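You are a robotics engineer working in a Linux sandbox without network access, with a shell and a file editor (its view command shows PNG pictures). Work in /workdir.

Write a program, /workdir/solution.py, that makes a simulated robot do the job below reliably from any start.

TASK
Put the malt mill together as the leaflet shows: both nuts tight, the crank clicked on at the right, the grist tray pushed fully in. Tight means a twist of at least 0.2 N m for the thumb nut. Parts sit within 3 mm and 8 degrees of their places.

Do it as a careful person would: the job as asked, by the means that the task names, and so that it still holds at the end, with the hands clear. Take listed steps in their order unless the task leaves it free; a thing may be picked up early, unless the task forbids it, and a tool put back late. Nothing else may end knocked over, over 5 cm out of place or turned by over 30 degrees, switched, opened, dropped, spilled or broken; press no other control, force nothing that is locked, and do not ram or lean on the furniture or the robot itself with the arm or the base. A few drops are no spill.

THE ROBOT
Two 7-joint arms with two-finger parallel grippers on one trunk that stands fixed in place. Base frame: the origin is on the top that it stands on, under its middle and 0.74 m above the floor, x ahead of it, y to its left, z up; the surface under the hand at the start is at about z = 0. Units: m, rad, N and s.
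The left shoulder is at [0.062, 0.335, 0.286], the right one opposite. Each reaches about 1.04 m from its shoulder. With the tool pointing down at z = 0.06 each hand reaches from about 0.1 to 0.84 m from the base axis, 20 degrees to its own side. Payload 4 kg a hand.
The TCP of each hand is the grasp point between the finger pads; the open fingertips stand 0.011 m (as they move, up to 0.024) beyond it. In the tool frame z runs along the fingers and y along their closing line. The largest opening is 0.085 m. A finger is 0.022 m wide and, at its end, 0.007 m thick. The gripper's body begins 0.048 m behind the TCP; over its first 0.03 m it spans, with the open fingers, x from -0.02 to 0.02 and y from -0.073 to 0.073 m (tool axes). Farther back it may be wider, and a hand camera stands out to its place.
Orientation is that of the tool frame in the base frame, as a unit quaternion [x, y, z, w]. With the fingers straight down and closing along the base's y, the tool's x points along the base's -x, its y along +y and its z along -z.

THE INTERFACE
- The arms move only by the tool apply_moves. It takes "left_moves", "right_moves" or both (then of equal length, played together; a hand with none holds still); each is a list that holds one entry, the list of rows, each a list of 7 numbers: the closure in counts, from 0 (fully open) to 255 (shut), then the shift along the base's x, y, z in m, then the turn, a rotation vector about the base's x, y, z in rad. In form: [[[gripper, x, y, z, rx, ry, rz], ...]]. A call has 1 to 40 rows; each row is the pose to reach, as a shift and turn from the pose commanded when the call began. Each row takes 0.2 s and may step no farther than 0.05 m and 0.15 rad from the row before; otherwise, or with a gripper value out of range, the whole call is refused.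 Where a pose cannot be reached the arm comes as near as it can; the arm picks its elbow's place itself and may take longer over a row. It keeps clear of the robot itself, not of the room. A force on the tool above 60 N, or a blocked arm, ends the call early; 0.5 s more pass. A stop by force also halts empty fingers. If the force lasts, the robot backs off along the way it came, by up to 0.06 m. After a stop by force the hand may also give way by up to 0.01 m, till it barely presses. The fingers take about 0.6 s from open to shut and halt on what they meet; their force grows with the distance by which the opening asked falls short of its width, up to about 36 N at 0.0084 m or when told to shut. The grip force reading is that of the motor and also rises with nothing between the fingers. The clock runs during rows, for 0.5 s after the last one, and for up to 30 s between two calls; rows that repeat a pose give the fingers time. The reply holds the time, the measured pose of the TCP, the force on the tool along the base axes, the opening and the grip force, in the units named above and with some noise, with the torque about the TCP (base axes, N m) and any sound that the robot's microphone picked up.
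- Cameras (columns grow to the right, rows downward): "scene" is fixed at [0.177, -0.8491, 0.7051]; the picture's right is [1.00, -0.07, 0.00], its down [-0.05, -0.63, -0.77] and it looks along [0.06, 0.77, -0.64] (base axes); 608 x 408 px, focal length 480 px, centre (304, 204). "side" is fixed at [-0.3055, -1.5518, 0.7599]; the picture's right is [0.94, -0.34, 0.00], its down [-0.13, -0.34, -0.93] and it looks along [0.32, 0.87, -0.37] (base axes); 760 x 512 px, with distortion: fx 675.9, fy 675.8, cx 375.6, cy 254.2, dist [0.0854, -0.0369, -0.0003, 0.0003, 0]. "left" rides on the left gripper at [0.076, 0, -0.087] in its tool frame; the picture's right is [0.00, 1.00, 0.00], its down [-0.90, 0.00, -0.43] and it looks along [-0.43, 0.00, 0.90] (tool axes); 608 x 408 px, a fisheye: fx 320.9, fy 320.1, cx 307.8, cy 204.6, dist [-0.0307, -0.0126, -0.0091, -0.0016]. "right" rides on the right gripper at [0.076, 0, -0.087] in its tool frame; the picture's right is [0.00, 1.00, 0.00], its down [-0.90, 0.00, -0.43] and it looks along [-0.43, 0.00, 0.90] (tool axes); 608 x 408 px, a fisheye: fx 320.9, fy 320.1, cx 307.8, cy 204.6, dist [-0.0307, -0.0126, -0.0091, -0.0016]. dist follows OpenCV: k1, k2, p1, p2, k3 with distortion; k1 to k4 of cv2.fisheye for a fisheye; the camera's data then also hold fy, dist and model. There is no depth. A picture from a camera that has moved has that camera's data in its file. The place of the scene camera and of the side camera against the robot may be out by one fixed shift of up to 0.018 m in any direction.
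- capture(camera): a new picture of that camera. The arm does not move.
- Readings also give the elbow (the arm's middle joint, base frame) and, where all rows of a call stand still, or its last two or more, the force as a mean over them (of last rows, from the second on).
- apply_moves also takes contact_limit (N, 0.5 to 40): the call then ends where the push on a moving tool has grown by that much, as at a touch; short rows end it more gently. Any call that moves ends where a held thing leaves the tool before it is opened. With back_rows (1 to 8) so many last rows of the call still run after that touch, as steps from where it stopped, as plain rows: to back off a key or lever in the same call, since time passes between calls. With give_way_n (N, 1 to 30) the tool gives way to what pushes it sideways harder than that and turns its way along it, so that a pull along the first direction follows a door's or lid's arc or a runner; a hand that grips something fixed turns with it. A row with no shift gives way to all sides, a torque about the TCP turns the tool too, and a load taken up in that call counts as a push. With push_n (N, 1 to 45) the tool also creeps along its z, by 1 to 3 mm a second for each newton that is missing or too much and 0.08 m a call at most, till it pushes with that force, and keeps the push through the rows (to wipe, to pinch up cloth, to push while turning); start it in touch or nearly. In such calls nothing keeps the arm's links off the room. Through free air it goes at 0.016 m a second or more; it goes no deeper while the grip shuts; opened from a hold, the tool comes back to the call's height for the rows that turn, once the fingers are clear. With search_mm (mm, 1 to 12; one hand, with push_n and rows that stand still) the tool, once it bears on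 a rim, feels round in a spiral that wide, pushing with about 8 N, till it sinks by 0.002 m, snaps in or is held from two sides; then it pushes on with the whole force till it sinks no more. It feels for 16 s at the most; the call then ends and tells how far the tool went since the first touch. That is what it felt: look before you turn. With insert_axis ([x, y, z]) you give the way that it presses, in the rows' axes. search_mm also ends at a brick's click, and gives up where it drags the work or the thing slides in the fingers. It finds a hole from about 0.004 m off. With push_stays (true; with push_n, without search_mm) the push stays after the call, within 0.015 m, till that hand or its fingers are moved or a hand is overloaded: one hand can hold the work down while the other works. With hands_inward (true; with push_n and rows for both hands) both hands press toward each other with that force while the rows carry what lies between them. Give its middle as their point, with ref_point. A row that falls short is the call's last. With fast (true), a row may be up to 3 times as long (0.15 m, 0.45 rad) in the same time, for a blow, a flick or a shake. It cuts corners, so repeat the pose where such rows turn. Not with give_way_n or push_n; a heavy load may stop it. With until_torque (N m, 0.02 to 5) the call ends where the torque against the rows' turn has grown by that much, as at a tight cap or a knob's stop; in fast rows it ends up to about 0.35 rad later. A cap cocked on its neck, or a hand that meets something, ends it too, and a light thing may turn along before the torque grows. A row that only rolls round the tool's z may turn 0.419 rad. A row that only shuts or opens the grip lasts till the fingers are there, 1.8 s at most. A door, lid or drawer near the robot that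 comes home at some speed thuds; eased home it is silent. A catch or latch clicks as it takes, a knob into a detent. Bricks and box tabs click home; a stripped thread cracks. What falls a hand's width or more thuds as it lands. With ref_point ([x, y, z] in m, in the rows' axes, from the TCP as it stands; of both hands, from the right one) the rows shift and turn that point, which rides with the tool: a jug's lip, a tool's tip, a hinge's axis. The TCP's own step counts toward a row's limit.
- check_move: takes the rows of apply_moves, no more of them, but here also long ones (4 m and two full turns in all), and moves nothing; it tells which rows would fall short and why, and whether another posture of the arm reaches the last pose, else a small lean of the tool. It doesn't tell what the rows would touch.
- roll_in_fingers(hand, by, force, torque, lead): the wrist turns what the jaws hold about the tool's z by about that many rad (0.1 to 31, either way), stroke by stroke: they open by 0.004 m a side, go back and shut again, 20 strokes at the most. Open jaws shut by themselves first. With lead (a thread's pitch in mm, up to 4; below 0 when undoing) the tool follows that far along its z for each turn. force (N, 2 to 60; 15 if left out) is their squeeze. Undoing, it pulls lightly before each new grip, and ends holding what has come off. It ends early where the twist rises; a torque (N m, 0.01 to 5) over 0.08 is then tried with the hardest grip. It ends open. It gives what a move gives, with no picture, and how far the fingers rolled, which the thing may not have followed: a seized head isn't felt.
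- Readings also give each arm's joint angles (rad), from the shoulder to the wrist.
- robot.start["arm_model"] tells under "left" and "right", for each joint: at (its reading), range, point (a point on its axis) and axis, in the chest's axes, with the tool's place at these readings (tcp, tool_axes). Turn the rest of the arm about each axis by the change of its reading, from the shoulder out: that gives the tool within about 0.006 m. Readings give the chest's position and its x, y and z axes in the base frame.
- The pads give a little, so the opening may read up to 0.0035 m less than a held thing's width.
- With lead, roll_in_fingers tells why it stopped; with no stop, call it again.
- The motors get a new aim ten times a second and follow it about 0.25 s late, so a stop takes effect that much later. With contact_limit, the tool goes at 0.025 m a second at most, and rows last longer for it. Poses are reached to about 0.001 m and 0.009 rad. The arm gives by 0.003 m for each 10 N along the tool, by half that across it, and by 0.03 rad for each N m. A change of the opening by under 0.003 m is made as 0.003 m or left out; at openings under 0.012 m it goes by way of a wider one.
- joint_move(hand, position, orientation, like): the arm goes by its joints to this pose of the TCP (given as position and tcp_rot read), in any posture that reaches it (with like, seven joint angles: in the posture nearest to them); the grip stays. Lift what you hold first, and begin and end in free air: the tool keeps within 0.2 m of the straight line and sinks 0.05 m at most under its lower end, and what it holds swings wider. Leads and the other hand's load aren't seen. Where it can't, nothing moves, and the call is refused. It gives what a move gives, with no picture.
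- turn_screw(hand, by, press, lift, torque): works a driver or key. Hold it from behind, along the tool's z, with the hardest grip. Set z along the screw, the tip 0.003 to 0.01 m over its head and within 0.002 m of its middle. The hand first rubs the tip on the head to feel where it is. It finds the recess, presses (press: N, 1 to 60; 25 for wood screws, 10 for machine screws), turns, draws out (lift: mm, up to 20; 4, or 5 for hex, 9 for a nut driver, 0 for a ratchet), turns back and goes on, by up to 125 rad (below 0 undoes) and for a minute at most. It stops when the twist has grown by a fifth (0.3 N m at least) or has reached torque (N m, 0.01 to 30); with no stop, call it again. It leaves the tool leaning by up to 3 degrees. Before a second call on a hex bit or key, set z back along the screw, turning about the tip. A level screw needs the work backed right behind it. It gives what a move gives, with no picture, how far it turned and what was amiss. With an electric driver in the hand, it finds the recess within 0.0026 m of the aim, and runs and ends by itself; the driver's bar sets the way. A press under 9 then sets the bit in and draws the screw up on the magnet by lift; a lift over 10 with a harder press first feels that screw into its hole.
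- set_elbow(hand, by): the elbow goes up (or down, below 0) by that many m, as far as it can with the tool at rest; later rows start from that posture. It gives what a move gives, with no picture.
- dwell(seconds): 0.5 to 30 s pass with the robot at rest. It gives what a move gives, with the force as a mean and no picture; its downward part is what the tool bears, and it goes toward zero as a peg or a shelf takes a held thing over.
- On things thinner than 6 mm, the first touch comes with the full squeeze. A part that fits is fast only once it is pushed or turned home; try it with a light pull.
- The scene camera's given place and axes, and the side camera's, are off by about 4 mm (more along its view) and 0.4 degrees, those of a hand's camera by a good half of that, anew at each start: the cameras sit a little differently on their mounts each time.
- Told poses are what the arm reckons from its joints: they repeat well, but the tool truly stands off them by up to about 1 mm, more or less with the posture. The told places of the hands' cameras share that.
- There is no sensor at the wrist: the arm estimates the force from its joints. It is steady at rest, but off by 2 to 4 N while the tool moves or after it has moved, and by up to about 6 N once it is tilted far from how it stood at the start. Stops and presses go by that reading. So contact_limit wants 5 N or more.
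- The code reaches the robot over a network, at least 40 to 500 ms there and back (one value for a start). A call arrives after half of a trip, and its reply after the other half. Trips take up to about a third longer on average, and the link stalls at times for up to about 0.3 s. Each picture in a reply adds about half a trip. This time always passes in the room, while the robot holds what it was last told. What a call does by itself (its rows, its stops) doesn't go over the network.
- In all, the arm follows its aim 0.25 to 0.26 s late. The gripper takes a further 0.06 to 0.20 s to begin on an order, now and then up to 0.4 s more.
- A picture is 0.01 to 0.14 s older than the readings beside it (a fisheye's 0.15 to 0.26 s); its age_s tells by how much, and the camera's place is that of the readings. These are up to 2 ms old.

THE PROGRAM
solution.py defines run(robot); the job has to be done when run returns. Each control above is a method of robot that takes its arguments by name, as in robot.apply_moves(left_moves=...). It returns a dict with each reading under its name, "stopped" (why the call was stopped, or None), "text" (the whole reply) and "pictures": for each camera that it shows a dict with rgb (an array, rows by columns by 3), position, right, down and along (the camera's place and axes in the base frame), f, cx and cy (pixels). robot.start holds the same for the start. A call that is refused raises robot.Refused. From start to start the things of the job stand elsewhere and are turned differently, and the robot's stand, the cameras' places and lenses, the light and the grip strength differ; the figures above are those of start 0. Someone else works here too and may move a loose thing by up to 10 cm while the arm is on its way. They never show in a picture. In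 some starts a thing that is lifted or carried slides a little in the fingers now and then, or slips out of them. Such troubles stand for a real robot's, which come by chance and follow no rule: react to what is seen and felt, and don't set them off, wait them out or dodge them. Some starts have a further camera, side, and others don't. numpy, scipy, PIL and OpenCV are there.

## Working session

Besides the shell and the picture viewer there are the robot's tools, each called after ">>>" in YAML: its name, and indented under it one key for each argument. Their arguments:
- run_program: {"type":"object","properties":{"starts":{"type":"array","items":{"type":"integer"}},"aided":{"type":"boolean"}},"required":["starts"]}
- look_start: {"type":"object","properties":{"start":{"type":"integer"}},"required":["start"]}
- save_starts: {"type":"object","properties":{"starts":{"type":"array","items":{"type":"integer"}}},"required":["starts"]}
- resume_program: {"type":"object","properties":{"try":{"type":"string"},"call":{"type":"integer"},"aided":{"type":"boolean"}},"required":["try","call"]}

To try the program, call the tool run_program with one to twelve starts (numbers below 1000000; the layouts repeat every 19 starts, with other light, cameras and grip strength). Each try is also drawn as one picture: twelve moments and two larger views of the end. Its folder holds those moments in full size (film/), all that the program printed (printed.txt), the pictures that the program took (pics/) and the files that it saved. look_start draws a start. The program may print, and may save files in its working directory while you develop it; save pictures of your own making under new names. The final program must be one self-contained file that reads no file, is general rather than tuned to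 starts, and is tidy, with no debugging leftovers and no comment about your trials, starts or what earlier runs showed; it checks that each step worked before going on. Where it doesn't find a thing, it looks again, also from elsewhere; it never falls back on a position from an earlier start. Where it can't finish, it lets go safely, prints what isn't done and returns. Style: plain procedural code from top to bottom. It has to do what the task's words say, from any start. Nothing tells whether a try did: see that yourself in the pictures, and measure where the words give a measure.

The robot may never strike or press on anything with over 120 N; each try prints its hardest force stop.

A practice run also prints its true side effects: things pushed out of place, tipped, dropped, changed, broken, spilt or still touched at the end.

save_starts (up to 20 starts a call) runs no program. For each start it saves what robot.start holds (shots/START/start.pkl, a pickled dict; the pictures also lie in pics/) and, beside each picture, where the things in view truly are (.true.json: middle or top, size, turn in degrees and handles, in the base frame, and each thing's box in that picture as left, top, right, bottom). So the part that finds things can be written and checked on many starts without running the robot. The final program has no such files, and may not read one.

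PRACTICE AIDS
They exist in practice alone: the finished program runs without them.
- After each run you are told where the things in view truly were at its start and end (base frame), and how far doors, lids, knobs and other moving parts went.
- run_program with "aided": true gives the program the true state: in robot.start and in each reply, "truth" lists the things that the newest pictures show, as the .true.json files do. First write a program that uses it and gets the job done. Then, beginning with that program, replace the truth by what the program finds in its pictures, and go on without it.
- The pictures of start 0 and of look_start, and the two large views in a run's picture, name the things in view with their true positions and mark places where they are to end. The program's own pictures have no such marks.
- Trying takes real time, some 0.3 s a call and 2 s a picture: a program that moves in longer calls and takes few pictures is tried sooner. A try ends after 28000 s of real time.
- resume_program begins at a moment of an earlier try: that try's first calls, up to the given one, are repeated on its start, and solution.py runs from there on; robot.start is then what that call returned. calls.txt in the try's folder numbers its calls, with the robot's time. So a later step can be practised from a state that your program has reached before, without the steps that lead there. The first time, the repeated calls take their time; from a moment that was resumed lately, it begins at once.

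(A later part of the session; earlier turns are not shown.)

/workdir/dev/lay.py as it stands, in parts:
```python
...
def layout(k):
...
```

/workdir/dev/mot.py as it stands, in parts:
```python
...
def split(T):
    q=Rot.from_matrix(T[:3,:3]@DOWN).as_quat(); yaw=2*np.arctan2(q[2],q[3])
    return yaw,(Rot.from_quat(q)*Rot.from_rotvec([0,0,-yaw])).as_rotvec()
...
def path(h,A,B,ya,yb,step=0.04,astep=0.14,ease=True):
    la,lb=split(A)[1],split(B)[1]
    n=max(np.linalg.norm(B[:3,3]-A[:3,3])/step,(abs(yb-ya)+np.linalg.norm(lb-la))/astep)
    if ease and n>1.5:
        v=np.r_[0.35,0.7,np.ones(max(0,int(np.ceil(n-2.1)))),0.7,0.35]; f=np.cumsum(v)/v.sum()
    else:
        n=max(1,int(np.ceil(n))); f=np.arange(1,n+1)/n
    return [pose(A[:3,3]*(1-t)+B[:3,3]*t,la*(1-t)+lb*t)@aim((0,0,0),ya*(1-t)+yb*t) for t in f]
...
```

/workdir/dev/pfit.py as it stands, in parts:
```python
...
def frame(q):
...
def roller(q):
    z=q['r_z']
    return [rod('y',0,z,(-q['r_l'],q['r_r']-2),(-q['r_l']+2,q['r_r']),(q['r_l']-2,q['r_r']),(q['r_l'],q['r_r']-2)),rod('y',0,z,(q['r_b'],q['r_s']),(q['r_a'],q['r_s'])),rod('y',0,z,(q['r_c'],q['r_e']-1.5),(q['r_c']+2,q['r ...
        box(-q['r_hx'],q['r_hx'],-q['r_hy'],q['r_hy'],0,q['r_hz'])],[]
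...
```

```bash
cd /workdir; mkdir -p src; cat > src/a_geo.py <<'E'
"""Put the malt mill together in the order of its leaflet.

The hand cameras find each part by fitting its shape to the edges in their pictures. For every part a hand and a grasp
are chosen that reach it and its seat without touching anything else. Each part is looked at before it is taken, in the
fingers, and on its seat. Shapes are written in mm; everything else is in m, rad and N.
"""
from functools import lru_cache
from itertools import product

import cv2
import numpy as np
from scipy import fft
from scipy.spatial import ConvexHull
from scipy.spatial.transform import Rotation

MM = 0.001
PI = np.pi
SIDE = {"left": 1, "right": -1}
DOWN = np.diag([-1.0, 1.0, -1.0, 1.0])

state = {}      # the robot, its latest readings and what its fingers were told
things = {}     # name -> pose in the base frame; a name begins with the kind of its shape


class Stuck(Exception):
    """A step cannot be done as things stand."""


# ---------------------------------------------------------------- poses

def pose(at=(0, 0, 0), turn=(0, 0, 0)):
    T = np.eye(4)
    T[:3, :3] = Rotation.from_rotvec(turn).as_matrix()
    T[:3, 3] = at
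    return T


def flat(x, y, z=0.0, yaw=0.0):
    return pose((x, y, z), (0, 0, yaw))


def aim(at, yaw=0.0, pitch=0.0, roll=0.0):
    """A tool pose. With no angles it points down and has its camera toward the robot; pitch points it ahead."""
    return flat(*at, yaw) @ pose(turn=(0, -pitch, 0)) @ pose(turn=(roll, 0, 0)) @ DOWN


def raised(T, by):
    return flat(0, 0, by) @ T


def inv(T):
    back = np.eye(4)
    back[:3, :3] = T[:3, :3].T
    back[:3, 3] = -T[:3, :3].T @ T[:3, 3]
    return back


def apply(T, points):
    return np.asarray(points) @ T[:3, :3].T + T[:3, 3]


def turn_of(T):
    return Rotation.from_matrix(T[:3, :3]).as_rotvec()


def distance(A, B):
    return np.linalg.norm(A[:3, 3] - B[:3, 3])


def wrap(angle):
    return (angle + PI) % (2 * PI) - PI


# ---------------------------------------------------------------- shapes, as sets of convex solids

def box(x0, x1, y0, y1, z0, z1):
    return np.array(list(product((x0, x1), (y0, y1), (z0, z1)))) * MM


def circle(axis, u, v, w, radius, sides=12):
    a = np.arange(sides) * 2 * PI / sides
    points = np.stack([u + radius * np.cos(a), v + radius * np.sin(a), np.full(sides, w)], 1) * MM
    return points if axis == "z" else points[:, [0, 2, 1]]


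def rod(axis, u, v, *profile, sides=24):
    """A turned solid along y or z; the profile lists (place on the axis, radius)."""
    return np.vstack([circle(axis, u, v, w, radius, sides) for w, radius in profile])


def walls(low, high, thick):
    """Four walls from one rectangle (half x, half y, z) to another."""
    return [np.array([(s * (x - d), k * y, z) if along_y else (k * x, s * (y - d), z)
                      for (x, y, z), d, k in product((low, high), (0, thick), (1, -1))]) * MM
            for s, along_y in product((1, -1), (True, False))]


def with_mirror(solids):
    return solids + [solid * [1, -1, 1] for solid in solids]


def fingertip(width):
    """How far the fingertips stand beyond the TCP at this opening."""
    return np.sqrt(0.057 ** 2 - (width / 2 - 0.006) ** 2) - 0.0327


def gripper(width, spare):
    """The hand and wrist in the tool frame; all but the fingers are grown by spare mm."""
    h, t, s = width / MM / 2, fingertip(width) / MM, spare
    finger = np.vstack([box(-8, 8, h, h + 7, t - 37, t), box(-11, 11, h, h + 7, t - 37, t - 3),
                        box(-11, 11, h, h + 13, t - 37, t - 7)])
    links = np.vstack([box(-19 - s, 19 + s, h, h + 14, t - 45, t - 35), box(-19 - s, 19 + s, h, h + 33, t - 50, t - 45),
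                       box(-19 - s, 19 + s, 10, 62 + h / 4 + s, -90, -70)])
    return with_mirror([finger, links]) + [
        box(-20 - s, 20 + s, -43, 43, -100, -48 + s), rod("z", 0, 0, (-100 + s, 43 + s), (-360, 47 + s), sides=12),
        box(-56 - s, 0, -18 - s, 18 + s, -120, -82 + s), box(40, 100 + s, -25 - s, 25 + s, -125, -82 + s),
        box(0, 84 + s, -45 - s, 45 + s, -170, -135 + s)]


# kind -> (solids, rims of holes). The frame's origin lies on the table under the middle of the roller.
SHAPES = {
    "frame": ([box(-48, 57.5, -65.5, 65.5, 0, 4), box(46, 52, -31, 31, 4, 59)] + with_mirror([
        box(-38, 52, 31, 48.8, 4, 68), box(-38, 17.6, 31, 48.8, 68, 85.5), box(-38, -6.4, 31, 48.8, 85.5, 98),
        box(6.4, 17.6, 31, 48.8, 85.5, 98), box(17.6, 24.4, 36, 48.8, 68, 98), box(24.4, 52, 31, 48.8, 68, 98),
        rod("z", -21, 40, (98, 2.9), (126.3, 2.9), (127.5, 1.9), sides=16),
        rod("z", 21, 40, (98, 3), (118.2, 3), (122.2, 1.6), sides=16)]),
        with_mirror([circle("z", x, 58, 4.5, 3) for x in (-38, 48)])),
    "roller": ([rod("y", 0, 0, (-30, 15), (-28, 17), (28, 17), (30, 15)), rod("y", 0, 0, (-55.6, 6), (51, 6)),
                rod("y", 0, 0, (-73.4, 3.4), (-71.4, 4.9), (-55.6, 4.9))], []),
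    "plate": ([box(-2.7, 2.7, -35.6, 35.6, 0, 29.5), box(-2.7, 2.7, -20, 20, 29.5, 55.6)], []),
    "cap": ([box(-30.9, 30.9, -8.9, 8.9, 0, 11.9)], [circle("z", x, 0, 11.9, 3.4) for x in (-21, 21)]),
    "nut": ([rod("z", 0, 0, (0, 12.5), (14, 12.5))], [circle("z", 0, 0, 14, 3.3)]),
    "hopper": (walls((45, 61.9, 62), (45, 61.9, 83.9), 2) + walls((15, 30, 4.6), (45, 61.9, 62), 2)
               + with_mirror([box(-18, 18, 28, 48.5, 0, 4.6), box(-30, 30, 53, 60, 62, 64)])
               + [box(13, 18, -28, 28, 0, 4.6), box(-18, -13, -28, 28, 0, 4.6)],
               with_mirror([circle("z", 0, 40, 4.6, 3.3)])),
    "guard": ([box(35, 41, -58, 58, 0, 3), box(-41, -35, -58, 58, 0, 3), box(-35, 35, -12.3, 12.3, 0, 3),
               rod("z", 0, 0, (3, 7.9), (26.7, 7.9), (27.7, 6.9))]
              + with_mirror([box(-35, 35, y0, y1, 0, 3) for y0, y1 in ((21.7, 27.4), (36.8, 42.5), (52, 58))]), []),
    "crank": ([rod("y", 0, 0, (0, 10.9), (-21.8, 10.9)), box(0, 67.5, -13.5, -20.5, -8.5, 8.5),
               rod("y", 60, 0, (-20.5, 8.2), (-25.5, 10.7), (-57.5, 10.7), (-62.5, 7.7))], [circle("y", 0, 0, 0, 5)]),
    "tray": (walls((45, 29.2, 0), (45, 29.2, 40), 2.5) + [box(-45, 45, -29.2, 29.2, 0, 2.5),
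                                                         box(-69.5, -45, -3.9, 3.9, 11, 34.5)], []),
    "cradle": ([box(-26, 26, -40, 40, 0, 5)], []),
    "rack": ([box(-14, 14, -44, 44, 0, 16)], []),
    "leaflet": ([np.vstack([box(0, 193, -210, 210, 0, 0), box(167, 175, -210, 210, 265, 265)])], []),
    "wall": ([box(340, 500, -900, 900, 0, 600), box(270, 500, -900, 900, 290, 345)], []),
    "trunk": (with_mirror([rod("z", 62, 335, (0, 52), (240, 52), sides=12),
                           rod("z", 62, 335, (240, 75), (450, 75), sides=12)]), []),
}


def kind_of(name):
    return name.split()[0]


def build(solids, rims=(), step=0.003):
    """Points along the outer edges of a shape, each with its direction and its two faces, and the solids' planes."""
    hulls = [ConvexHull(solid) for solid in solids]
    planes = [np.unique(hull.equations.round(7), axis=0) for hull in hulls]
    edges = [(a, b, np.zeros(3), np.zeros(3)) for rim in rims for a, b in zip(rim, np.roll(rim, 1, 0))]
    for hull in hulls:
        normals = hull.equations[:, :3]
        edges += [(*hull.points[np.delete(hull.simplices[i], k)], normals[i], normals[j])
                  for (i, k), j in np.ndenumerate(hull.neighbors) if i < j and normals[i] @ normals[j] < 0.9999]
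    samples = []
    for a, b, one, other in edges:
        length = np.linalg.norm(b - a)
        count = max(1, round(length / step))
        samples += [(a + (b - a) * (i + 0.5) / count, (b - a) / length, one, other) for i in range(count)]
    points, along, one, other = np.array(samples).transpose(1, 0, 2)
    sharp = (one * other).sum(1) < 0.9
    u = np.cross(along, [0.31, 0.53, 0.79])
    u /= np.linalg.norm(u, axis=1, keepdims=True)
    a = np.arange(24)[:, None] * PI / 12
    around = points[:, None] + 0.2 * MM * (np.cos(a) * u[:, None] + np.sin(a) * np.cross(along, u)[:, None])
    buried = np.any([(around @ p[:, :3].T + p[:, 3] < 1e-6).all(2) for p in planes], 0).sum(1)
    keep = (buried < 22) & ((abs(buried - 12) > 1) | ~sharp | ~one.any(1))
    corners = np.vstack(solids)
    return {"points": points[keep], "along": along[keep], "one": one[keep], "other": other[keep], "sharp": sharp[keep],
            "planes": planes, "skin": np.vstack([corners, points[keep]]), "low": corners.min(0), "high": corners.max(0)}


@lru_cache(None)
def shape(kind):
    return build(*SHAPES[kind], step={"wall": 0.03, "trunk": 0.02, "leaflet": 0.008}.get(kind, 0.003))


@lru_cache(None)
def hand_shape(width_mm, spare=4):
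    return build(gripper(width_mm * MM, spare), step=0.008)


def gap(one, A, other, B, far=0.04):
    """About how far two shapes at these poses are apart, up to far; below 0 where they overlap."""
    least = far
    for body, T, points in ((other, inv(B) @ A, one["skin"]), (one, inv(A) @ B, other["skin"])):
        points = apply(T, points)
        points = points[((points > body["low"] - far) & (points < body["high"] + far)).all(1)]
        if len(points):
            least = min(least, *((points @ p[:, :3].T + p[:, 3]).max(1).min() for p in body["planes"]))
    return least


def clearance(body, T, but=()):
    """The gap from a shape at this pose to the nearest thing."""
    return min(gap(body, T, shape(kind_of(name)), at) for name, at in things.items() if name not in but)
E
cat > src/b_mot.py <<'E'


# ---------------------------------------------------------------- moving

def call(control, **arguments):
    reply = getattr(state["robot"], control)(**arguments)
    state["readings"].update(reply)
    return reply


def reading(hand, name):
    return state["readings"][f"{hand}_{name}"]


def tool(hand):
    return pose(reading(hand, "position"), Rotation.from_quat(reading(hand, "tcp_rot")).as_rotvec())


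def shoulder(hand):
    return np.array([0.062, 0.335 * SIDE[hand], 0.286])


def wrist(hand, T):
    """The wrist's centre as seen from the shoulder."""
    return T[:3, 3] - 0.31 * T[:3, 2] - shoulder(hand)


def polar(hand, T, twist=0.0):
    """A tool pose as the wrist's bearing, radius and height, the last joint's twist, and the tool's lean.

    Of the twists that are whole turns apart, the one nearest to the given one is taken."""
    x, y, z = wrist(hand, T)
    q = Rotation.from_matrix((T @ DOWN)[:3, :3]).as_quat()
    bearing, yaw = np.arctan2(y, x), 2 * np.arctan2(q[2], q[3])
    lean = turn_of(T @ DOWN @ flat(0, 0, 0, -yaw))
    return np.array([bearing, np.hypot(x, y), z, twist + wrap(PI - SIDE[hand] * (yaw - bearing) - twist), *lean[:2]])


def from_polar(hand, bearing, radius, z, twist, lean_x, lean_y):
    T = pose(turn=(lean_x, lean_y, 0)) @ aim((0, 0, 0), bearing + SIDE[hand] * (PI - twist))
    T[:3, 3] = shoulder(hand) + [radius * np.cos(bearing), radius * np.sin(bearing), z] + 0.31 * T[:3, 2]
    return T


def in_reach(hand, T):
    return 0.25 < np.linalg.norm(wrist(hand, T)) < 0.715


def strain(hand, T):
    """0 for an easy pose, more toward the ends of the arm's reach and of its twist, infinite beyond them."""
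    twist, stretch = abs(polar(hand, T)[3]), np.linalg.norm(wrist(hand, T))
    if not in_reach(hand, T) or twist > 2.95:
        return np.inf
    return max(0, twist - 2.5) + 8 * max(0, 0.31 - stretch, stretch - 0.66)


def fractions(steps):
    """Shares of a way that takes so many full steps, beginning and ending gently."""
    if steps <= 1:
        return np.ones(1)
    speeds = np.r_[0.35, 0.7, np.ones(max(0, int(np.ceil(steps - 2.1)))), 0.7, 0.35]
    return np.cumsum(speeds) / speeds.sum()


def line(A, B, step=0.035):
    shift, turn = B[:3, 3] - A[:3, 3], turn_of(B @ inv(A))
    shares = fractions(max(np.linalg.norm(shift) / step, np.linalg.norm(turn) / 0.13))
    return [pose(A[:3, 3] + shift * f, turn_of(pose(turn=turn * f) @ A)) for f in shares]


def arc(hand, A, B, twist):
    """A swing about the shoulder, which keeps the last joint inside its range."""
    a, b = polar(hand, A, twist), polar(hand, B)
    coarse = [from_polar(hand, *(a + (b - a) * f)) for f in np.linspace(0, 1, 11)]
    steps = 10 * max(max(distance(P, Q) / 0.04, np.linalg.norm(turn_of(Q @ inv(P))) / 0.135)
                     for P, Q in zip(coarse, coarse[1:]))
    return [from_polar(hand, *(a + (b - a) * f)) for f in fractions(steps)]


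def rows_for(hand, poses):
    A = tool(hand)
    return [[state["closure"][hand], *(T[:3, 3] - A[:3, 3]).tolist(), *turn_of(T @ inv(A)).tolist()] for T in poses]


def play(hand, poses, **options):
    """Lead the tool through the poses; returns why it was stopped, or None."""
    while poses:
        rows = rows_for(hand, poses[:40])
        count = next((i for i, row in enumerate(rows) if np.linalg.norm(row[4:]) > 2.9), len(rows))
        stopped = call("apply_moves", **{f"{hand}_moves": [rows[:count]]}, **options)["stopped"]
        poses = poses[count:]
        if stopped or (poses and distance(tool(hand), poses[0]) > 0.049):
            return stopped or "the arm fell short"
    return None


def move(hand, T, step=0.035, **options):
    return play(hand, line(tool(hand), T, step) + [T], **options)


def settle(hand, T):
    """Go to a pose nearby, and make up for what the arm falls short."""
    for _ in range(3):
        move(hand, T, 0.02)
        if distance(tool(hand), T) < 0.4 * MM and np.linalg.norm(turn_of(T @ inv(tool(hand)))) < 0.006:
            return


def set_fingers(hand, width):
    state["closure"][hand] = float(np.clip(255 * (1 - width / 0.0853), 0, 255))
    play(hand, [tool(hand)])


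def is_clear(hand, T, load, margin):
    """Whether the hand, and the load (name, tool pose in its frame) if there is one, keep this far from all things."""
    but = load[:1] if load else ()
    body = hand_shape(round(reading(hand, "width") / 0.01) * 10)
    return (clearance(body, T, but) > margin
            and (not load or clearance(shape(kind_of(load[0])), T @ inv(load[1]), but) > margin))


def route(hand, A, B, load=None, twist=0.0):
    """Poses that lead up from A, across at a height that is clear of everything, and down to B; or None."""
    rises = [0.0, 0.04, 0.08, 0.13, 0.19, 0.26, 0.34]
    ups, downs = ([raised(T, by) for by in rises if T[2, 3] + by < 0.45 and in_reach(hand, raised(T, by))
                   and is_clear(hand, raised(T, by), load, 0.015)] for T in (A, B))
    for up, down in sorted(product(ups, downs), key=lambda pair: pair[0][2, 3] ** 2 + pair[1][2, 3] ** 2):
        across = arc(hand, up, down, twist)
        if all(in_reach(hand, T) and is_clear(hand, T, load, 0.015) for T in across[::2]):
            return (line(A, up) if distance(A, up) else []) + across + (line(down, B) if distance(down, B) else [])
    return None


def feasible(hand, poses):
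    """Whether the arm, as it stands now, can follow these poses."""
    rows = np.array(rows_for(hand, poses[::-max(3, int(np.ceil(len(poses) / 39)))][::-1]))
    for before, row in zip(rows, rows[1:]):
        angle = np.linalg.norm(row[4:]) + 1e-9
        row[4:] = min((row[4:] * (1 + k * 2 * PI / angle) for k in (-1, 0, 1)),
                      key=lambda turn: np.linalg.norm(turn - before[4:]))
    try:
        return "every row is in reach" in state["robot"].check_move(**{f"{hand}_moves": [rows.tolist()]})["text"]
    except state["robot"].Refused:
        return False


def twist_now(hand):
    """The last joint's twist, with that of the forearm counted in."""
    joints = reading(hand, "joint angles")
    return joints[6] + wrap(2 * joints[4]) / 2 * abs(np.cos(joints[5]))


def travel(hand, T, load=None):
    """Go to a pose over everything that stands in the way; returns why the arm was stopped, or None."""
    poses = route(hand, tool(hand), T, load, twist_now(hand))
    if poses is None:
        raise Stuck(f"the {hand} hand has no clear way")
    return play(hand, poses + [T])


def by_joints(hand, T):
    """Go to a pose high above the table by the joints, into the posture with the elbow up."""
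    bearing, _, _, twist = polar(hand, T)[:4]
    call("joint_move", hand=hand, position=T[:3, 3].tolist(),
         orientation=Rotation.from_matrix(T[:3, :3]).as_quat().tolist(),
         like=[-SIDE[hand] * bearing, 0.1, 0.0, 1.55, 0.0, 1.5, twist])


def park(hand):
    """Take the hand out to its own side."""
    T = from_polar(hand, 0.95 * SIDE[hand], 0.33, 0.40, 0.5, 0, 0)
    if distance(tool(hand), T) > 0.01:
        travel(hand, T)
        by_joints(hand, T)
E
cat > src/d_plan.py <<'E'


# ---------------------------------------------------------------- choosing a hand and a grasp

def grasp(at, yaw, width, spare, beyond, pitch=0.0, roll=0.0, cost=0.0):
    """A way to hold a part: the fingers close on this width at a point of it, their tips reaching beyond that point.

    They come and go spare wider than the part. Lengths in mm."""
    T = aim(np.array(at) * MM, yaw, pitch, roll) @ flat(0, 0, beyond * MM - fingertip(width * MM))
    return {"tool": T, "width": width * MM, "open": round(width + spare), "cost": cost + abs(pitch) + abs(roll)}


def grasps(kind):
    """The ways to hold a part, in its own frame."""
    quarter, half, around = (PI / 2, -PI / 2), (0, PI), np.arange(12) * PI / 6
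    leans = (0, 0.2, -0.2, 0.4, -0.4, 0.6, -0.6)
    if kind == "roller":
        return [grasp((0, 0, 0), yaw, 34, 20, 9, pitch) for yaw, pitch in product(quarter, leans[:5])]
    if kind == "plate":
        return [grasp((0, 0, 50), yaw, 40, 18, 8, pitch) for yaw, pitch in product(half, leans)]
    if kind == "cap":
        return [grasp((0, 0, 9), yaw, 62, 14, 6.8 - 4 * abs(pitch), pitch) for yaw, pitch in product(quarter, leans)]
    if kind == "nut":
        return [grasp((0, 0, 9), yaw, 25, 18, 6.5 - 4 * abs(pitch), pitch) for yaw, pitch in product(around, leans)]
    if kind == "hopper":
        return ([grasp((x, 0, 76), yaw, 2, 20, 10, pitch) for x, yaw, pitch in product((44, -44), quarter, leans)]
                + [grasp((0, y, 77), yaw, 2, 20, 9, pitch, cost=0.3) for y, yaw, pitch in product((61, -61), half, leans)])
    if kind == "guard":
        return [grasp((0, 0, 20), yaw, 16, 22, 9, pitch) for yaw, pitch in product(around, leans)]
    if kind == "crank":
        return [grasp((60, -42, 0), yaw, 21.4, 18, 5.5, pitch, roll)
                for yaw, pitch, roll in product(quarter, leans, (0, 0.2, -0.2))]
    return ([grasp((-58, 0, 25), yaw, 8, 20, 11, pitch) for yaw, pitch in product(half, leans[:5])]
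            + [grasp((0, 0, 30), yaw, 58.4, 18, 12, pitch, cost=0.3) for yaw, pitch in product(half, leans)]
            + [grasp((x, 0, 32), yaw, 2.5, 20, 10, pitch, cost=0.5) for x, yaw, pitch in product((44,), quarter, leans)])


def hand_fits(name, T, width_mm):
    """Whether the hand at this pose, and on its way down to it, is clear of the table and of all other things."""
    body = hand_shape(width_mm)
    return (apply(T, body["skin"])[:, 2].min() > 0.8 * MM
            and all(clearance(body, raised(T, by), [name]) > 0.8 * MM for by in (0, 0.025, 0.06)))


def choose(name, goals, ways=None):
    """The easiest hand, grasp and goal for taking a part to one of these poses, or None."""
    options = []
    for hand, way in product(SIDE, ways or grasps(kind_of(name))):
        take = things[name] @ way["tool"]
        cost = way["cost"] + strain(hand, take) + strain(hand, raised(take, 0.06)) + 0.05 * (hand != state["busy"])
        if cost < np.inf and take[2, 2] < -0.6:
            options += [(cost + strain(hand, goal @ way["tool"]) + extra, hand, way, goal) for goal, extra in goals]
    for cost, hand, way, goal in sorted(options, key=lambda option: option[0]):
        take, put = things[name] @ way["tool"], goal @ way["tool"]
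        if cost == np.inf:
            break
        if not (hand_fits(name, take, way["open"]) and hand_fits(name, put, round(way["width"] / MM) + 4)):
            continue
        there = route(hand, tool(hand), take, twist=twist_now(hand))
        back = there and route(hand, take, put, (name, way["tool"]))
        if back and feasible(hand, there + back):
            return hand, way, goal
    return None
E
cat > dev/load.py <<'E'
import glob,pickle,time
for _f in sorted(glob.glob('/workdir/src/[a-z]_*.py')): exec(compile(open(_f).read(),_f,'exec'))
np.set_printoptions(precision=4, suppress=True, linewidth=200)
def brief(h,tag=''):
    r=state['readings']; print(tag,h[0],'t',r['t'],'p',r[h+'_position'],'tw',round(twist_now(h),1),round(polar(h,tool(h))[3],1),'F',r[h+'_force'],'T',r[h+'_ft_torque'],'w',r[h+'_width'],'q',np.round(r[h+'_joint angles'],1),(r['stopped'] or '')[:90],{k:v for k,v in r.items() if 'sound' in k or 'hear' in k})
def where(name):
    r=state['robot'].capture(camera='scene'); print('   truth',name,[(t['centre'],t['yaw'],t['tilt'],t['foot_top_z']) for t in r.get('truth',[]) if name in t['name']])
SHOTS=[]
def shot(h,name=None):
    r=state['robot'].capture(camera=h); p=r['pictures'][h]
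    SHOTS.append((name,h,p,{k:v for k,v in {**state['readings'],**r}.items() if k not in('pictures','text')}))
def dump(name='shots.pkl'): pickle.dump(SHOTS,open(name,'wb'))
def begin(robot):
    state.update(robot=robot,readings=dict(robot.start),closure={h:float(np.clip(255*(1-robot.start[h+'_width']/0.0853),0,255)) for h in SIDE},busy='right')
def from_truth(L):
    out={}; D=np.radians
    for t in L:
        x,y,z=t['centre']; a=D(t['yaw']); n=t['name'].split()[-1]
        if n=='roller': out[n]=flat(x,y+0.0115,0.0225); out['cradle']=flat(x,y+0.0115); out['frame']=flat(x-0.05,y+0.2605); out['wall']=out['frame']; out['trunk']=np.eye(4)
        if n=='plate': out[n]=flat(x,y,0.004); out['rack']=flat(x,y)
        if n in('cap','nut'):
            k=n+' 1' if n+' 1' not in out else n+' 2'; out[k]=flat(x,y,0,a+PI/2)
        if n in('hopper','guard'): out[n]=flat(x,y,0,a+PI/2)
        if n=='crank': out[n]=flat(x,y,0.011,a)@flat(-0.030,0.0315)
        if n=='tray': out[n]=flat(x,y,0,a+PI/2)@flat(0.0115,0)
        if n=='leaflet' and y>-0.25: out[n]=flat(x,y,0,a+PI/2)@flat(-0.0965,0)
    return out
def true_layout(k):
    import sys; sys.path.insert(0,'/workdir/dev'); from lay import layout
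    return from_truth(layout(k%19).values())
E
cat > dev/t1.py <<'E'
exec(open('/workdir/dev/load.py').read())
t=time.time()
for k in SHAPES: m=shape(k); print(k,len(m['points']),end='; ')
print(len(hand_shape(40)['skin']),time.time()-t)
feasible=lambda h,p:True
for k in range(19):
    things.clear(); things.update(true_layout(k)); F=things['frame']
    rd={}
    for h in SIDE:
        T=from_polar(h,0.95*SIDE[h],0.33,0.40,0.5,0,0); rd[h+'_position']=T[:3,3]; rd[h+'_tcp_rot']=Rotation.from_matrix(T[:3,:3]).as_quat(); rd[h+'_width']=0.05; rd[h+'_joint angles']=[0,0,0,0,0,1.5,0.5]
    state.update(readings=rd,busy='right'); t=time.time(); out=[]
    S=lambda x,y,z,yaws:[(F@flat(x*MM,y*MM,z*MM,a),0) for a in yaws]
    for name,goals in [('roller',S(0,0,91.5,[0])),('plate',S(21,0,68,[0,PI])),('cap 1',S(0,40,98,[0,PI])),('cap 2',S(0,-40,98,[0,PI])),('nut 1',S(-21,40,116,np.arange(8)*PI/4)),('nut 2',S(-21,-40,116,np.arange(8)*PI/4)),('hopper',S(21,0,110,[0,PI])),('guard',S(21,0,174,[0,PI])),('crank',[(F@pose((0,-0.0556,0.0915),(0,a,0)),abs(a)/2) for a in (0,0.2,-0.2)]),('tray',S(-27,0,4,[0]))]:
        c=choose(name,goals)
        out.append(f"{name}:"+(f"{c[0][0]}{c[1]['cost']:.1f}" if c else 'NONE'))
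        things[name]=c[2] if c else goals[0][0]
    print(k,' '.join(out),round(time.time()-t,1))
E
python3 dev/t1.py
```

```text
frame 1940; roller 1248; plate 186; cap 148; nut 180; hopper 1712; guard 1204; crank 752; tray 584; cradle 184; rack 172; leaflet 402; wall 472; trunk 672; 966 0.3017597198486328
0 roller:r0.0 plate:l0.0 cap 1:r0.0 cap 2:r0.0 nut 1:r0.0 nut 2:r0.0 hopper:l0.0 guard:r0.0 crank:r0.2 tray:NONE 3.6
1 roller:r0.0 plate:r0.0 cap 1:r0.0 cap 2:r0.2 nut 1:r0.0 nut 2:r0.0 hopper:l0.0 guard:r0.0 crank:l0.2 tray:r0.0 2.6
2 roller:r0.0 plate:r0.0 cap 1:r0.6 cap 2:r0.0 nut 1:r0.0 nut 2:r0.0 hopper:l0.0 guard:l0.0 crank:r0.2 tray:NONE 2.9
3 roller:r0.0 plate:r0.0 cap 1:NONE cap 2:r0.0 nut 1:l0.0 nut 2:l0.0 hopper:r0.0 guard:l0.0 crank:l0.2 tray:r0.0 2.5
4 roller:r0.0 plate:r0.0 cap 1:l0.0 cap 2:l0.2 nut 1:r0.0 nut 2:r0.0 hopper:r0.0 guard:l0.6 crank:l0.2 tray:r0.2 3.2
5 roller:r0.0 plate:r0.0 cap 1:r0.0 cap 2:r0.2 nut 1:r0.0 nut 2:r0.0 hopper:l0.0 guard:NONE crank:r0.2 tray:l0.0 8.6
6 roller:r0.0 plate:r0.0 cap 1:r0.0 cap 2:r0.0 nut 1:r0.0 nut 2:r0.0 hopper:r0.0 guard:l0.0 crank:l0.2 tray:r0.0 2.8
7 roller:r0.0 plate:l0.0 cap 1:NONE cap 2:r0.0 nut 1:r0.0 nut 2:r0.0 hopper:l0.0 guard:r0.0 crank:r0.2 tray:NONE 2.6
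8 roller:r0.0 plate:l0.0 cap 1:r0.0 cap 2:r0.0 nut 1:r0.0 nut 2:r0.0 hopper:l0.2 guard:r0.2 crank:r0.2 tray:NONE 8.3
9 roller:r0.0 plate:l0.0 cap 1:r0.0 cap 2:r0.0 nut 1:r0.0 nut 2:r0.0 hopper:l0.0 guard:r0.2 crank:r0.2 tray:NONE 3.3
10 roller:r0.0 plate:l0.0 cap 1:l0.4 cap 2:r0.4 nut 1:r0.0 nut 2:l0.0 hopper:r0.0 guard:r0.0 crank:r0.2 tray:NONE 3.3
11 roller:r0.0 plate:l0.0 cap 1:NONE cap 2:r0.2 nut 1:r0.0 nut 2:r0.0 hopper:l0.0 guard:r0.0 crank:r0.2 tray:r0.0 2.4
12 roller:r0.0 plate:l0.0 cap 1:r0.0 cap 2:NONE nut 1:r0.0 nut 2:r0.0 hopper:l0.0 guard:l0.2 crank:l0.2 tray:r0.0 4.5
13 roller:r0.0 plate:l0.0 cap 1:r0.0 cap 2:r0.0 nut 1:r0.0 nut 2:r0.0 hopper:l0.0 guard:r0.0 crank:l0.2 tray:r0.0 3.0
14 roller:r0.0 plate:r0.0 cap 1:r0.0 cap 2:r0.0 nut 1:r0.2 nut 2:r0.0 hopper:l0.0 guard:r0.0 crank:r0.2 tray:l0.0 3.2
15 roller:r0.0 plate:r0.0 cap 1:r0.0 cap 2:r0.0 nut 1:r0.2 nut 2:r0.0 hopper:l0.0 guard:l0.2 crank:r0.2 tray:l0.0 3.9
16 roller:r0.0 plate:l0.0 cap 1:l0.0 cap 2:r0.0 nut 1:r0.0 nut 2:r0.0 hopper:r0.0 guard:r0.0 crank:r0.2 tray:NONE 2.7
17 roller:r0.0 plate:l0.0 cap 1:r0.0 cap 2:r0.2 nut 1:r0.0 nut 2:r0.0 hopper:l0.0 guard:r0.0 crank:l0.2 tray:r0.2 3.2
18 roller:r0.0 plate:l0.0 cap 1:l0.0 cap 2:r0.2 nut 1:r0.0 nut 2:r0.0 hopper:l0.0 guard:r0.0 crank:r0.2 tray:r0.0 2.9
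```

```bash
cd /workdir; python3 - <<'E'
import re
s=open('src/b_mot.py').read()
a=s.index('def is_clear'); b=s.index('def feasible')
s=s[:a]+'''def room(hand, T, load):
    """How far the hand at this pose, and its load (name, tool pose in its frame) if it has one, are from all things."""
    if not in_reach(hand, T):
        return -1.0
    but = load[:1] if load else ()
    own = clearance(hand_shape(round(reading(hand, "width") / 0.01) * 10), T, but)
    return min(own, clearance(shape(kind_of(load[0])), T @ inv(load[1]), but)) if load else own


def route(hand, A, B, load=None, twist=0.0):
    """Poses that lead up from A, across at a height that is clear of everything, and down to B; or None."""
    rises = [0.0, 0.04, 0.08, 0.13, 0.19, 0.26, 0.34]
    ends = [[(raised(T, by), room(hand, raised(T, by), load)) for by in rises if T[2, 3] + by < 0.45] for T in (A, B)]
    for margin in (0.015, 0.005):
        ups, downs = ([T for T, free in end if free > margin and T[2, 3] > 0.055] for end in ends)
        for up, down in sorted(product(ups, downs), key=lambda pair: pair[0][2, 3] ** 2 + pair[1][2, 3] ** 2):
            across = arc(hand, up, down, twist)
            if all(room(hand, T, load) > margin for T in across):
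                return (line(A, up) if distance(A, up) else []) + across + (line(down, B) if distance(down, B) else [])
    return None


'''+s[b:]
s=s.replace('< 0.715','< 0.722')
open('src/b_mot.py','w').write(s)
s=open('src/d_plan.py').read()
s=s.replace('''        return [grasp((0, 0, 9), yaw, 62, 14, 6.8 - 4 * abs(pitch), pitch) for yaw, pitch in product(quarter, leans)]
''','''        return ([grasp((0, 0, 9), yaw, 62, 14, 6.8 - 4 * abs(pitch), pitch) for yaw, pitch in product(quarter, leans)]
                + [grasp((0, 0, 9), yaw, 18, 18, 6.8 - 4 * abs(pitch), pitch, cost=1) for yaw, pitch in product(half, leans)])
''')
s+='''

def free_spots(name):
    """Poses on the table, well away from all other things, to which a part may be shifted for a better grasp."""
    body, z = shape(kind_of(name)), things[name][2, 3]
    spots = [(flat(x, y, z, yaw), abs(y) + abs(x - 0.3) + abs(yaw) / 10)
             for x, y, yaw in product((0.22, 0.3, 0.38, 0.46), np.arange(-0.24, 0.25, 0.06), (0, PI / 2, -PI / 2))]
    return [(T, cost) for T, cost in spots
            if distance(T, things[name]) > 0.06 and clearance(body, T, [name]) > 0.035]
'''
open('src/d_plan.py','w').write(s)
s=open('dev/t1.py').read()
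s=s.replace('''        out.append(''','''        if not c:
            c2=choose(name,free_spots(name))
            if c2:
                things[name]=c2[2]; c=choose(name,goals); out.append(f"[shift {c2[0][0]}{c2[1]['cost']:.1f} {c2[2][:2,3].round(2)}]")
        out.append(''')
open('dev/t1.py','w').write(s)
E
python3 dev/t1.py | grep "shift\|NONE"
```

```text
0 roller:r0.0 plate:l0.0 cap 1:r0.0 cap 2:r0.0 nut 1:r0.0 nut 2:r0.0 hopper:l0.0 guard:r0.0 crank:r0.2 [shift r0.4 [0.22 0.  ]] tray:r0.0 4.7
2 roller:r0.0 plate:r0.0 cap 1:r0.0 cap 2:r0.0 nut 1:r0.0 nut 2:r0.0 hopper:l0.0 guard:l0.0 crank:r0.2 [shift r0.4 [0.22 0.  ]] tray:r0.0 3.3
3 roller:r0.0 plate:r0.0 [shift r1.0 [0.3  0.24]] cap 1:r0.0 cap 2:r0.0 nut 1:l0.0 nut 2:l0.0 hopper:r0.0 guard:l0.0 crank:l0.2 tray:r0.0 3.4
7 roller:r0.0 plate:l0.0 [shift r1.6 [ 0.3  -0.18]] cap 1:l0.0 cap 2:r0.0 nut 1:r0.0 nut 2:r0.0 hopper:l0.0 guard:r0.0 crank:r0.2 [shift r1.1 [0.22 0.06]] tray:l0.0 8.0
8 roller:r0.0 plate:l0.0 cap 1:r0.0 cap 2:r0.0 nut 1:r0.0 nut 2:r0.0 hopper:l0.2 guard:r0.2 crank:r0.2 [shift r0.4 [0.3  0.18]] tray:r0.0 14.4
9 roller:r0.0 plate:l0.0 cap 1:r0.0 cap 2:r0.0 nut 1:r0.0 nut 2:r0.0 hopper:l0.0 guard:r0.2 crank:r0.2 [shift l0.4 [0.22 0.  ]] tray:r0.0 7.9
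10 roller:r0.0 plate:l0.0 cap 1:l0.4 cap 2:r0.4 nut 1:r0.0 nut 2:l0.0 hopper:r0.0 guard:r0.0 crank:r0.2 [shift r0.0 [0.3  0.06]] tray:r0.0 4.5
11 roller:r0.0 plate:l0.0 [shift r1.0 [0.22 0.  ]] cap 1:r0.0 cap 2:r0.2 nut 1:r0.0 nut 2:r0.0 hopper:l0.0 guard:r0.0 crank:r0.2 tray:r0.0 3.4
12 roller:r0.0 plate:l0.0 cap 1:r0.0 [shift r1.0 [ 0.3  -0.12]] cap 2:r0.0 nut 1:r0.0 nut 2:r0.0 hopper:l0.0 guard:l0.2 crank:l0.2 tray:r0.0 3.8
16 roller:r0.0 plate:l0.0 cap 1:l0.0 cap 2:r0.0 nut 1:r0.0 nut 2:r0.0 hopper:r0.0 guard:r0.0 crank:r0.2 [shift r0.9 [0.3  0.12]] tray:r0.0 3.3
```

```bash
cd /workdir; awk '$2>712 && $2<730' runs/009_start10/calls.txt | tr '\n' ';'; cat > solution.py <<'E'
exec(open('/workdir/dev/load.py').read())
def run(robot):
    begin(robot); things.update(true_layout(10)); F=things['frame']=flat(0.3463,-0.0804)
    things['crank']=flat(0.282,-0.2704,0.011,np.radians(-39.2))
    for n,p in {'roller':(0,0,91.5),'plate':(21,0,68),'cap 1':(0,40,98),'cap 2':(0,-40,98),'nut 1':(-21,40,110),'nut 2':(-21,-40,110),'hopper':(21,0,110),'guard':(21,0,174)}.items(): things[n]=F@flat(*np.array(p)*MM)
    park('right'); brief('right','parked')
    h,way,goal=choose('crank',[(F@pose((0,-0.0556,0.0915),(0,a,0)),abs(a)/2) for a in (0,0.2,-0.2)])
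    print(h,way,goal)
    G=things['crank']@way['tool']
    print(travel(h,raised(G,0.05))); set_fingers(h,way['open']*MM); shot(h,'crank_hover'); move(h,G,0.02); settle(h,G); brief(h,'at')
    set_fingers(h,0); brief(h,'grip'); move(h,raised(G,0.03),0.015); shot(h,'crank_lift')
    P=goal@way['tool']; pre=flat(0,-0.028)@P
    print(travel(h,flat(0,-0.045)@P,('crank',way['tool']))); settle(h,pre); brief(h,'pre'); shot(h,'crank_pre'); where('crank'); where('roller')
    for lim in (10,10,10):
        move(h,flat(0,0.012)@P,0.004,contact_limit=lim); brief(h,'push'); print('  short by',(tool(h)[:3,3]-P[:3,3])/MM,turn_of(tool(h)@inv(P))); shot(h,'crank_in'); where('crank')
    print(state['readings']['text'][-400:])
    dump()
E
```

```text
226 713.8 s apply_moves;227 714.0 s capture;228 715.3 s apply_moves;229 717.4 s apply_moves;230 717.6 s capture;231 718.0 s capture;232 721.6 s apply_moves;233 722.6 s apply_moves;234 726.3 s apply_moves;
```

>>> resume_program:
  try: "009_start10"
  call: 229
  aided: true

```text
start 10: the program ran to its end; ended at 758 s after 30 calls; force stops 0; side effects: mill crank is still touched; picture: runs/010_start10/film.png
truly, at the start (base frame, m): fluted roller middle [0.396, -0.341, 0.023], turned 180.0 degrees; crush plate middle [0.215, -0.21, 0.032], turned -90.0 degrees; bearing cap middle [0.234, 0.322, 0.006], turned -8.0 degrees; bearing cap middle [0.284, -0.031, 0.006], turned 163.0 degrees; hopper middle [0.362, 0.167, 0.042], turned -106.0 degrees; finger guard middle [0.187, 0.09, 0.014], turned -93.0 degrees; grist tray middle [0.525, -0.379, 0.02], turned 172.0 degrees; thumb nut middle [0.403, 0.023, 0.007], turned 149.0 degrees; thumb nut middle [0.207, -0.079, 0.007], turned -155.0 degrees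; crank middle [0.286, -0.314, 0.011], turned -39.0 degrees; leaflet middle [0.563, -0.045, 0.133], turned -95.0 degrees; drilled pipe middle [0.342, -0.544, 0.017], turned -90.0 degrees
truly, at the end (base frame, m): fluted roller middle [0.347, -0.09, 0.092], turned -180.0 degrees; crush plate middle [0.368, -0.08, 0.096], turned -90.0 degrees; bearing cap middle [0.347, -0.04, 0.104], turned -90.0 degrees; bearing cap middle [0.347, -0.121, 0.104], turned -90.0 degrees; hopper middle [0.367, -0.08, 0.152], turned -90.0 degrees; finger guard middle [0.367, -0.081, 0.188], turned -90.0 degrees; grist tray middle [0.525, -0.379, 0.02], turned 172.0 degrees; thumb nut middle [0.326, -0.04, 0.117], turned -142.0 degrees; thumb nut middle [0.326, -0.12, 0.117], turned -177.0 degrees; crank middle [0.377, -0.168, 0.086], turned 0.0 degrees; leaflet middle [0.563, -0.045, 0.133], turned -95.0 degrees; drilled pipe middle [0.342, -0.544, 0.017], turned -90.0 degrees
 0.5]  {}
right {'tool': array([[-0.    , -0.9801, -0.1987,  0.0637],
       [-1.    ,  0.    ,  0.    , -0.042 ],
       [ 0.    ,  0.1987, -0.9801,  0.0182],
       [ 0.    ,  0.    ,  0.    ,  1.    ]]), 'width': 0.0214, 'open': 39, 'cost': 0.2} [[ 0.9801  0.      0.1987  0.3463]
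 [ 0.      1.      0.     -0.136 ]
 [-0.1987  0.      0.9801  0.0915]
 [ 0.      0.      0.      1.    ]]
None
at r t 738.1 p [0.3053, -0.3437, 0.0288] tw -2.1 -2.1 F [-1.3, 0.6, -0.3] T [-0.13, -0.32, 0.03] w 0.0384 q [-0.3  0.6 -0.1  2.3 -0.1  0.4 -2. ]  {}
grip r t 739.4 p [0.3048, -0.3437, 0.0288] tw -2.1 -2.1 F [-1.5, 0.9, -0.3] T [-0.1, -0.31, 0.02] w 0.0216 q [-0.3  0.6 -0.1  2.3 -0.1  0.4 -2. ]  {}
None
pre r t 748.3 p [0.4125, -0.206, 0.0966] tw -1.9 -1.8 F [-0.4, -0.8, -0.8] T [0.19, -0.28, -0.02] w 0.0216 q [ 0.1  0.7 -0.2  1.7  0.   1.2 -1.9]  {}
   truth crank [([0.376, -0.195, 0.086], 0.0, 90, [0.067, 0.106])]
   truth roller [([0.347, -0.09, 0.092], 180.0, 90, [0.072, 0.112])]
push r t 752.5 p [0.413, -0.1785, 0.0963] tw -1.9 -1.9 F [-1.4, -1.9, -0.5] T [0.04, -0.23, -0.05] w 0.0216 q [ 0.2  0.7 -0.2  1.6  0.   1.2 -2. ] stopped in row 11 (right hand): the force on the tool changed by as much as was asked; the {}
  short by [ 0.6505 -0.5    -0.417 ] [-0.0028  0.0014  0.0006]
   truth crank [([0.377, -0.168, 0.085], 0.0, 90, [0.066, 0.105])]
push r t 754.8 p [0.4127, -0.1785, 0.0965] tw -1.9 -1.9 F [-1.3, -1.5, -0.4] T [0.2, -0.33, -0.04] w 0.0216 q [ 0.2  0.7 -0.2  1.6  0.   1.2 -2. ] stopped in row 4 (right hand): the force on the tool changed by as much as was asked; the  {}
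  short by [ 0.3505 -0.5    -0.217 ] [-0.0019  0.0001 -0.0025]
   truth crank [([0.377, -0.168, 0.086], 0.0, 90, [0.066, 0.105])]
push r t 757.1 p [0.4131, -0.1783, 0.0965] tw -1.9 -1.9 F [-1.5, -2.4, -1.0] T [0.32, -0.31, -0.03] w 0.0216 q [ 0.2  0.7 -0.2  1.6  0.   1.2 -2. ] stopped in row 5 (right hand): the force on the tool changed by as much as was asked; the  {}
  short by [ 0.7505 -0.3    -0.217 ] [-0.0014  0.0001  0.0003]
   truth crank [([0.377, -0.168, 0.086], 0.0, 90, [0.067, 0.105])]
t_elbow: [0.3378, -0.291, 0.6]
right joints allow a turn about the tool's z of: [2.269, -6.109]
chest position: [-0.0002, 0.0001, 0.2859]
chest axes: [[1.0, 0.0, 0.0], [0.0, 1.0, 0.0], [0.0, 0.0, 1.0]]
stops so far: 2, the hardest at 69 N
stopped in row 5 (right hand): the force on the tool changed by as much as was asked; the commanded pose now lies on the row's line, as far along as the tool got
```

```bash
cd /workdir; grep -c "" runs/010_start10/calls.txt; cat > solution.py <<'E'
exec(open('/workdir/dev/load.py').read())
def other(r): return {k:v for k,v in r.items() if not k.startswith(('left','right','chest','text','truth','pictures','stops so','stopped'))}
def run(robot):
    begin(robot); h='right'; state['closure'][h]=255.
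    P=tool(h)
    for lim in (16,22,30):
        move(h,flat(0,0.012)@P,0.004,contact_limit=lim); brief(h,'push'); print('  moved',(tool(h)[:3,3]-P[:3,3])/MM,turn_of(tool(h)@inv(P)),other(state['readings'])); where('crank')
    move(h,P); brief(h,'back')
    move(h,flat(0,-0.003)@P,0.002,contact_limit=6); brief(h,'pull');where('crank')
    move(h,P)
    set_fingers(h,0.04); brief(h,'open'); where('crank'); shot(h,'crank_rel')
    move(h,flat(0,-0.05)@P,0.01); where('crank'); shot(h,'crank_rel2'); print(other(state['readings']))
    call('dwell',seconds=3); where('crank');  where('roller')
    dump()
E
```

```text
259
```

>>> resume_program:
  try: "010_start10"
  call: 257
  aided: true

```text
start 10: the program ran to its end; ended at 779 s after 19 calls; force stops 0; side effects: none; picture: runs/011_start10/film.png
truly, at the start (base frame, m): fluted roller middle [0.396, -0.341, 0.023], turned 180.0 degrees; crush plate middle [0.215, -0.21, 0.032], turned -90.0 degrees; bearing cap middle [0.234, 0.322, 0.006], turned -8.0 degrees; bearing cap middle [0.284, -0.031, 0.006], turned 163.0 degrees; hopper middle [0.362, 0.167, 0.042], turned -106.0 degrees; finger guard middle [0.187, 0.09, 0.014], turned -93.0 degrees; grist tray middle [0.525, -0.379, 0.02], turned 172.0 degrees; thumb nut middle [0.403, 0.023, 0.007], turned 149.0 degrees; thumb nut middle [0.207, -0.079, 0.007], turned -155.0 degrees; crank middle [0.286, -0.314, 0.011], turned -39.0 degrees; leaflet middle [0.563, -0.045, 0.133], turned -95.0 degrees; drilled pipe middle [0.342, -0.544, 0.017], turned -90.0 degrees
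truly, at the end (base frame, m): fluted roller middle [0.347, -0.09, 0.092], turned 180.0 degrees; crush plate middle [0.368, -0.08, 0.096], turned -90.0 degrees; bearing cap middle [0.347, -0.04, 0.104], turned -90.0 degrees; bearing cap middle [0.347, -0.121, 0.104], turned -90.0 degrees; hopper middle [0.367, -0.08, 0.152], turned -90.0 degrees; finger guard middle [0.367, -0.081, 0.188], turned -90.0 degrees; grist tray middle [0.525, -0.379, 0.02], turned 172.0 degrees; thumb nut middle [0.326, -0.04, 0.117], turned -142.0 degrees; thumb nut middle [0.326, -0.12, 0.117], turned -177.0 degrees; crank middle [0.342, -0.167, 0.062], turned 180.0 degrees; leaflet middle [0.563, -0.045, 0.133], turned -95.0 degrees
6], 1.0, 90, [0.066, 0.105])]
back r t 765.1 p [0.4132, -0.176, 0.0957] tw -1.9 -1.9 F [-1.8, -30.6, 1.3] T [-0.2, -0.15, 0.57] w 0.0216 q [ 0.2  0.7 -0.2  1.6  0.   1.2 -2. ]  {'heard': 'snap'}
pull r t 767.0 p [0.4132, -0.176, 0.0955] tw -1.9 -1.9 F [0.5, -23.6, -1.9] T [-0.16, -0.27, 0.48] w 0.0216 q [ 0.2  0.7 -0.2  1.6  0.   1.2 -1.9]  {'heard': 'snap'}
   truth crank [([0.377, -0.166, 0.085], 1.0, 90, [0.066, 0.105])]
open r t 770.5 p [0.4132, -0.1761, 0.0954] tw -1.9 -1.9 F [-0.6, -1.4, 0.2] T [0.37, -0.14, -0.16] w 0.0405 q [ 0.2  0.7 -0.2  1.6  0.   1.2 -1.9]  {'heard': 'snap'}
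   truth crank [([0.342, -0.167, 0.062], 180.0, 90, [0.02, 0.105])]
   truth crank [([0.342, -0.167, 0.062], 180.0, 90, [0.02, 0.105])]
{'t': 773.7, 'arm_model': {'left': {'at': [0.28658, 0.16441, -0.41975, 1.46503, 0.0665, 1.52699, 2.43753], 'range': [[-3.05433, 3.05433], [-2.19911, 2.19911], [-3.05433, 3.05433], [0.03491, 2.53073], [-3.05433, 3.05433], [-2.04204, 2.04204], [-3.05433, 3.05433]], 'point': [[0.06, 0.33, -0.1283], [0.0615, 0.3352, 0.0], [0.0963, 0.3315, 0.2076], [0.1253, 0.317, 0.4156], [0.2798, 0.1773, 0.4067], [0.3604, 0.1086, 0.402], [0.3601, 0.1085, 0.2345]], 'axis': [[0.0, 0.0, -1.0], [0.2826, 0.9592, 0.0], [0.1569, -0.0462, 0.9865], [0.6437, 0.7623, -0.0667], [0.7614, -0.6468, -0.0445], [0.6474, 0.7621, -0.0004], [-0.0007, 0.0001, -1.0]], 'slides': [False, False, False, False, False, False, False], 'tcp': [0.36, 0.1085, 0.0925], 'tool_axes': [[-1.0, 0.0002, 0.0007], [0.0002, 1.0, 0.0001], [-0.0007, 0.0001, -1.0]]}, 'right': {'at': [-0.70354, 0.58172, -1.41878, 1.47061, 0.57421, 1.57132, 2.45603], 'range': [[-3.05433, 3.05433], [-2.19911, 2.19911], [-3.05433, 3.05433], [0.03491, 2.53073], [-3.05433, 3.05433], [-2.04204, 2.04204], [-3.05433, 3.05433]], 'point': [[0.06, -0.33, -0.1283], [0.0565, -0.3341, 0.0], [0.1406, -0.4137, 0.1758], [0.2253, -0.4844, 0.3551], [0.3833, -0.3483, 0.3587], [0.4652, -0.2811, 0.3588], [0.4651, -0.2809, 0.1913]], 'axis': [[0.0, 0.0, 1.0], [0.6469, 0.7626, 0.0], [-0.419, 0.3554, -0.8355], [-0.5318, 0.6497, 0.5431], [-0.7741, -0.633, -0.0008], [-0.633, 0.7741, -0.0001], [-0.0003, -0.0001, 1.0]], 'slides': [False, False, False, False, False, False, False], 'tcp': [0.4652, -0.2809, 0.0493], 'tool_axes': [[-1.0, 0.0002, -0.0003], [0.0002, 1.0, 0.0001], [0.0003, 0.0001, -1.0]]}}, 'heard': 'snap'}
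   truth crank [([0.342, -0.167, 0.062], 180.0, 90, [0.02, 0.105])]
   truth roller [([0.347, -0.09, 0.092], 180.0, 90, [0.072, 0.111])]
```

```bash
cd /workdir; head -9 runs/011_start10/printed.txt | sed "s/'arm_model.*}}//" | cut -c1-330; grep -c "" runs/011_start10/calls.txt; cat runs/011_start10/calls.txt | tail -20 | tr '\n' ';'
```

```text
push r t 759.0 p [0.4134, -0.1767, 0.0964] tw -1.9 -1.9 F [-1.5, -2.3, -0.1] T [0.3, -0.28, -0.32] w 0.0216 q [ 0.2  0.7 -0.2  1.6  0.   1.2 -2. ] stopped in row 6 (right hand): the force on the tool changed by as much as was asked; the  {'heard': 'snap'}
  moved [0.3 1.5 0.2] [-0.0011 -0.0028  0.0089] {'t': 759.0, , 'heard': 'snap'}
   truth crank [([0.377, -0.166, 0.086], 1.0, 90, [0.067, 0.105])]
push r t 761.3 p [0.4135, -0.1764, 0.0961] tw -1.9 -1.9 F [-1.4, -18.7, 1.8] T [0.25, -0.14, 0.16] w 0.0216 q [ 0.2  0.7 -0.2  1.6  0.   1.2 -2. ]  {'heard': 'snap'}
  moved [ 0.4  1.8 -0.1] [-0.008   0.0042  0.0103] {'t': 761.3, , 'heard': 'snap'}
   truth crank [([0.377, -0.166, 0.086], 1.0, 90, [0.066, 0.105])]
push r t 763.6 p [0.4135, -0.1759, 0.0959] tw -2.0 -1.9 F [-1.7, -31.8, 2.4] T [-0.04, -0.07, 0.44] w 0.0216 q [ 0.2  0.7 -0.2  1.6  0.   1.2 -2. ]  {'heard': 'snap'}
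  moved [ 0.4  2.3 -0.3] [-0.0263  0.0058  0.0125] {'t': 763.6, , 'heard': 'snap'}
   truth crank [([0.377, -0.166, 0.086], 1.0, 90, [0.066, 0.105])]
276
257 757.1 s apply_moves;258 759.0 s apply_moves;259 759.3 s capture;260 761.3 s apply_moves;261 761.6 s capture;262 763.6 s apply_moves;263 763.8 s capture;264 765.1 s apply_moves;265 767.0 s apply_moves;266 767.2 s capture;267 768.5 s apply_moves;268 770.5 s apply_moves;269 770.7 s capture;270 771.1 s capture;271 773.7 s apply_moves;272 773.9 s capture;273 774.3 s capture;274 778.1 s dwell;275 778.4 s capture;276 778.7 s capture;
```

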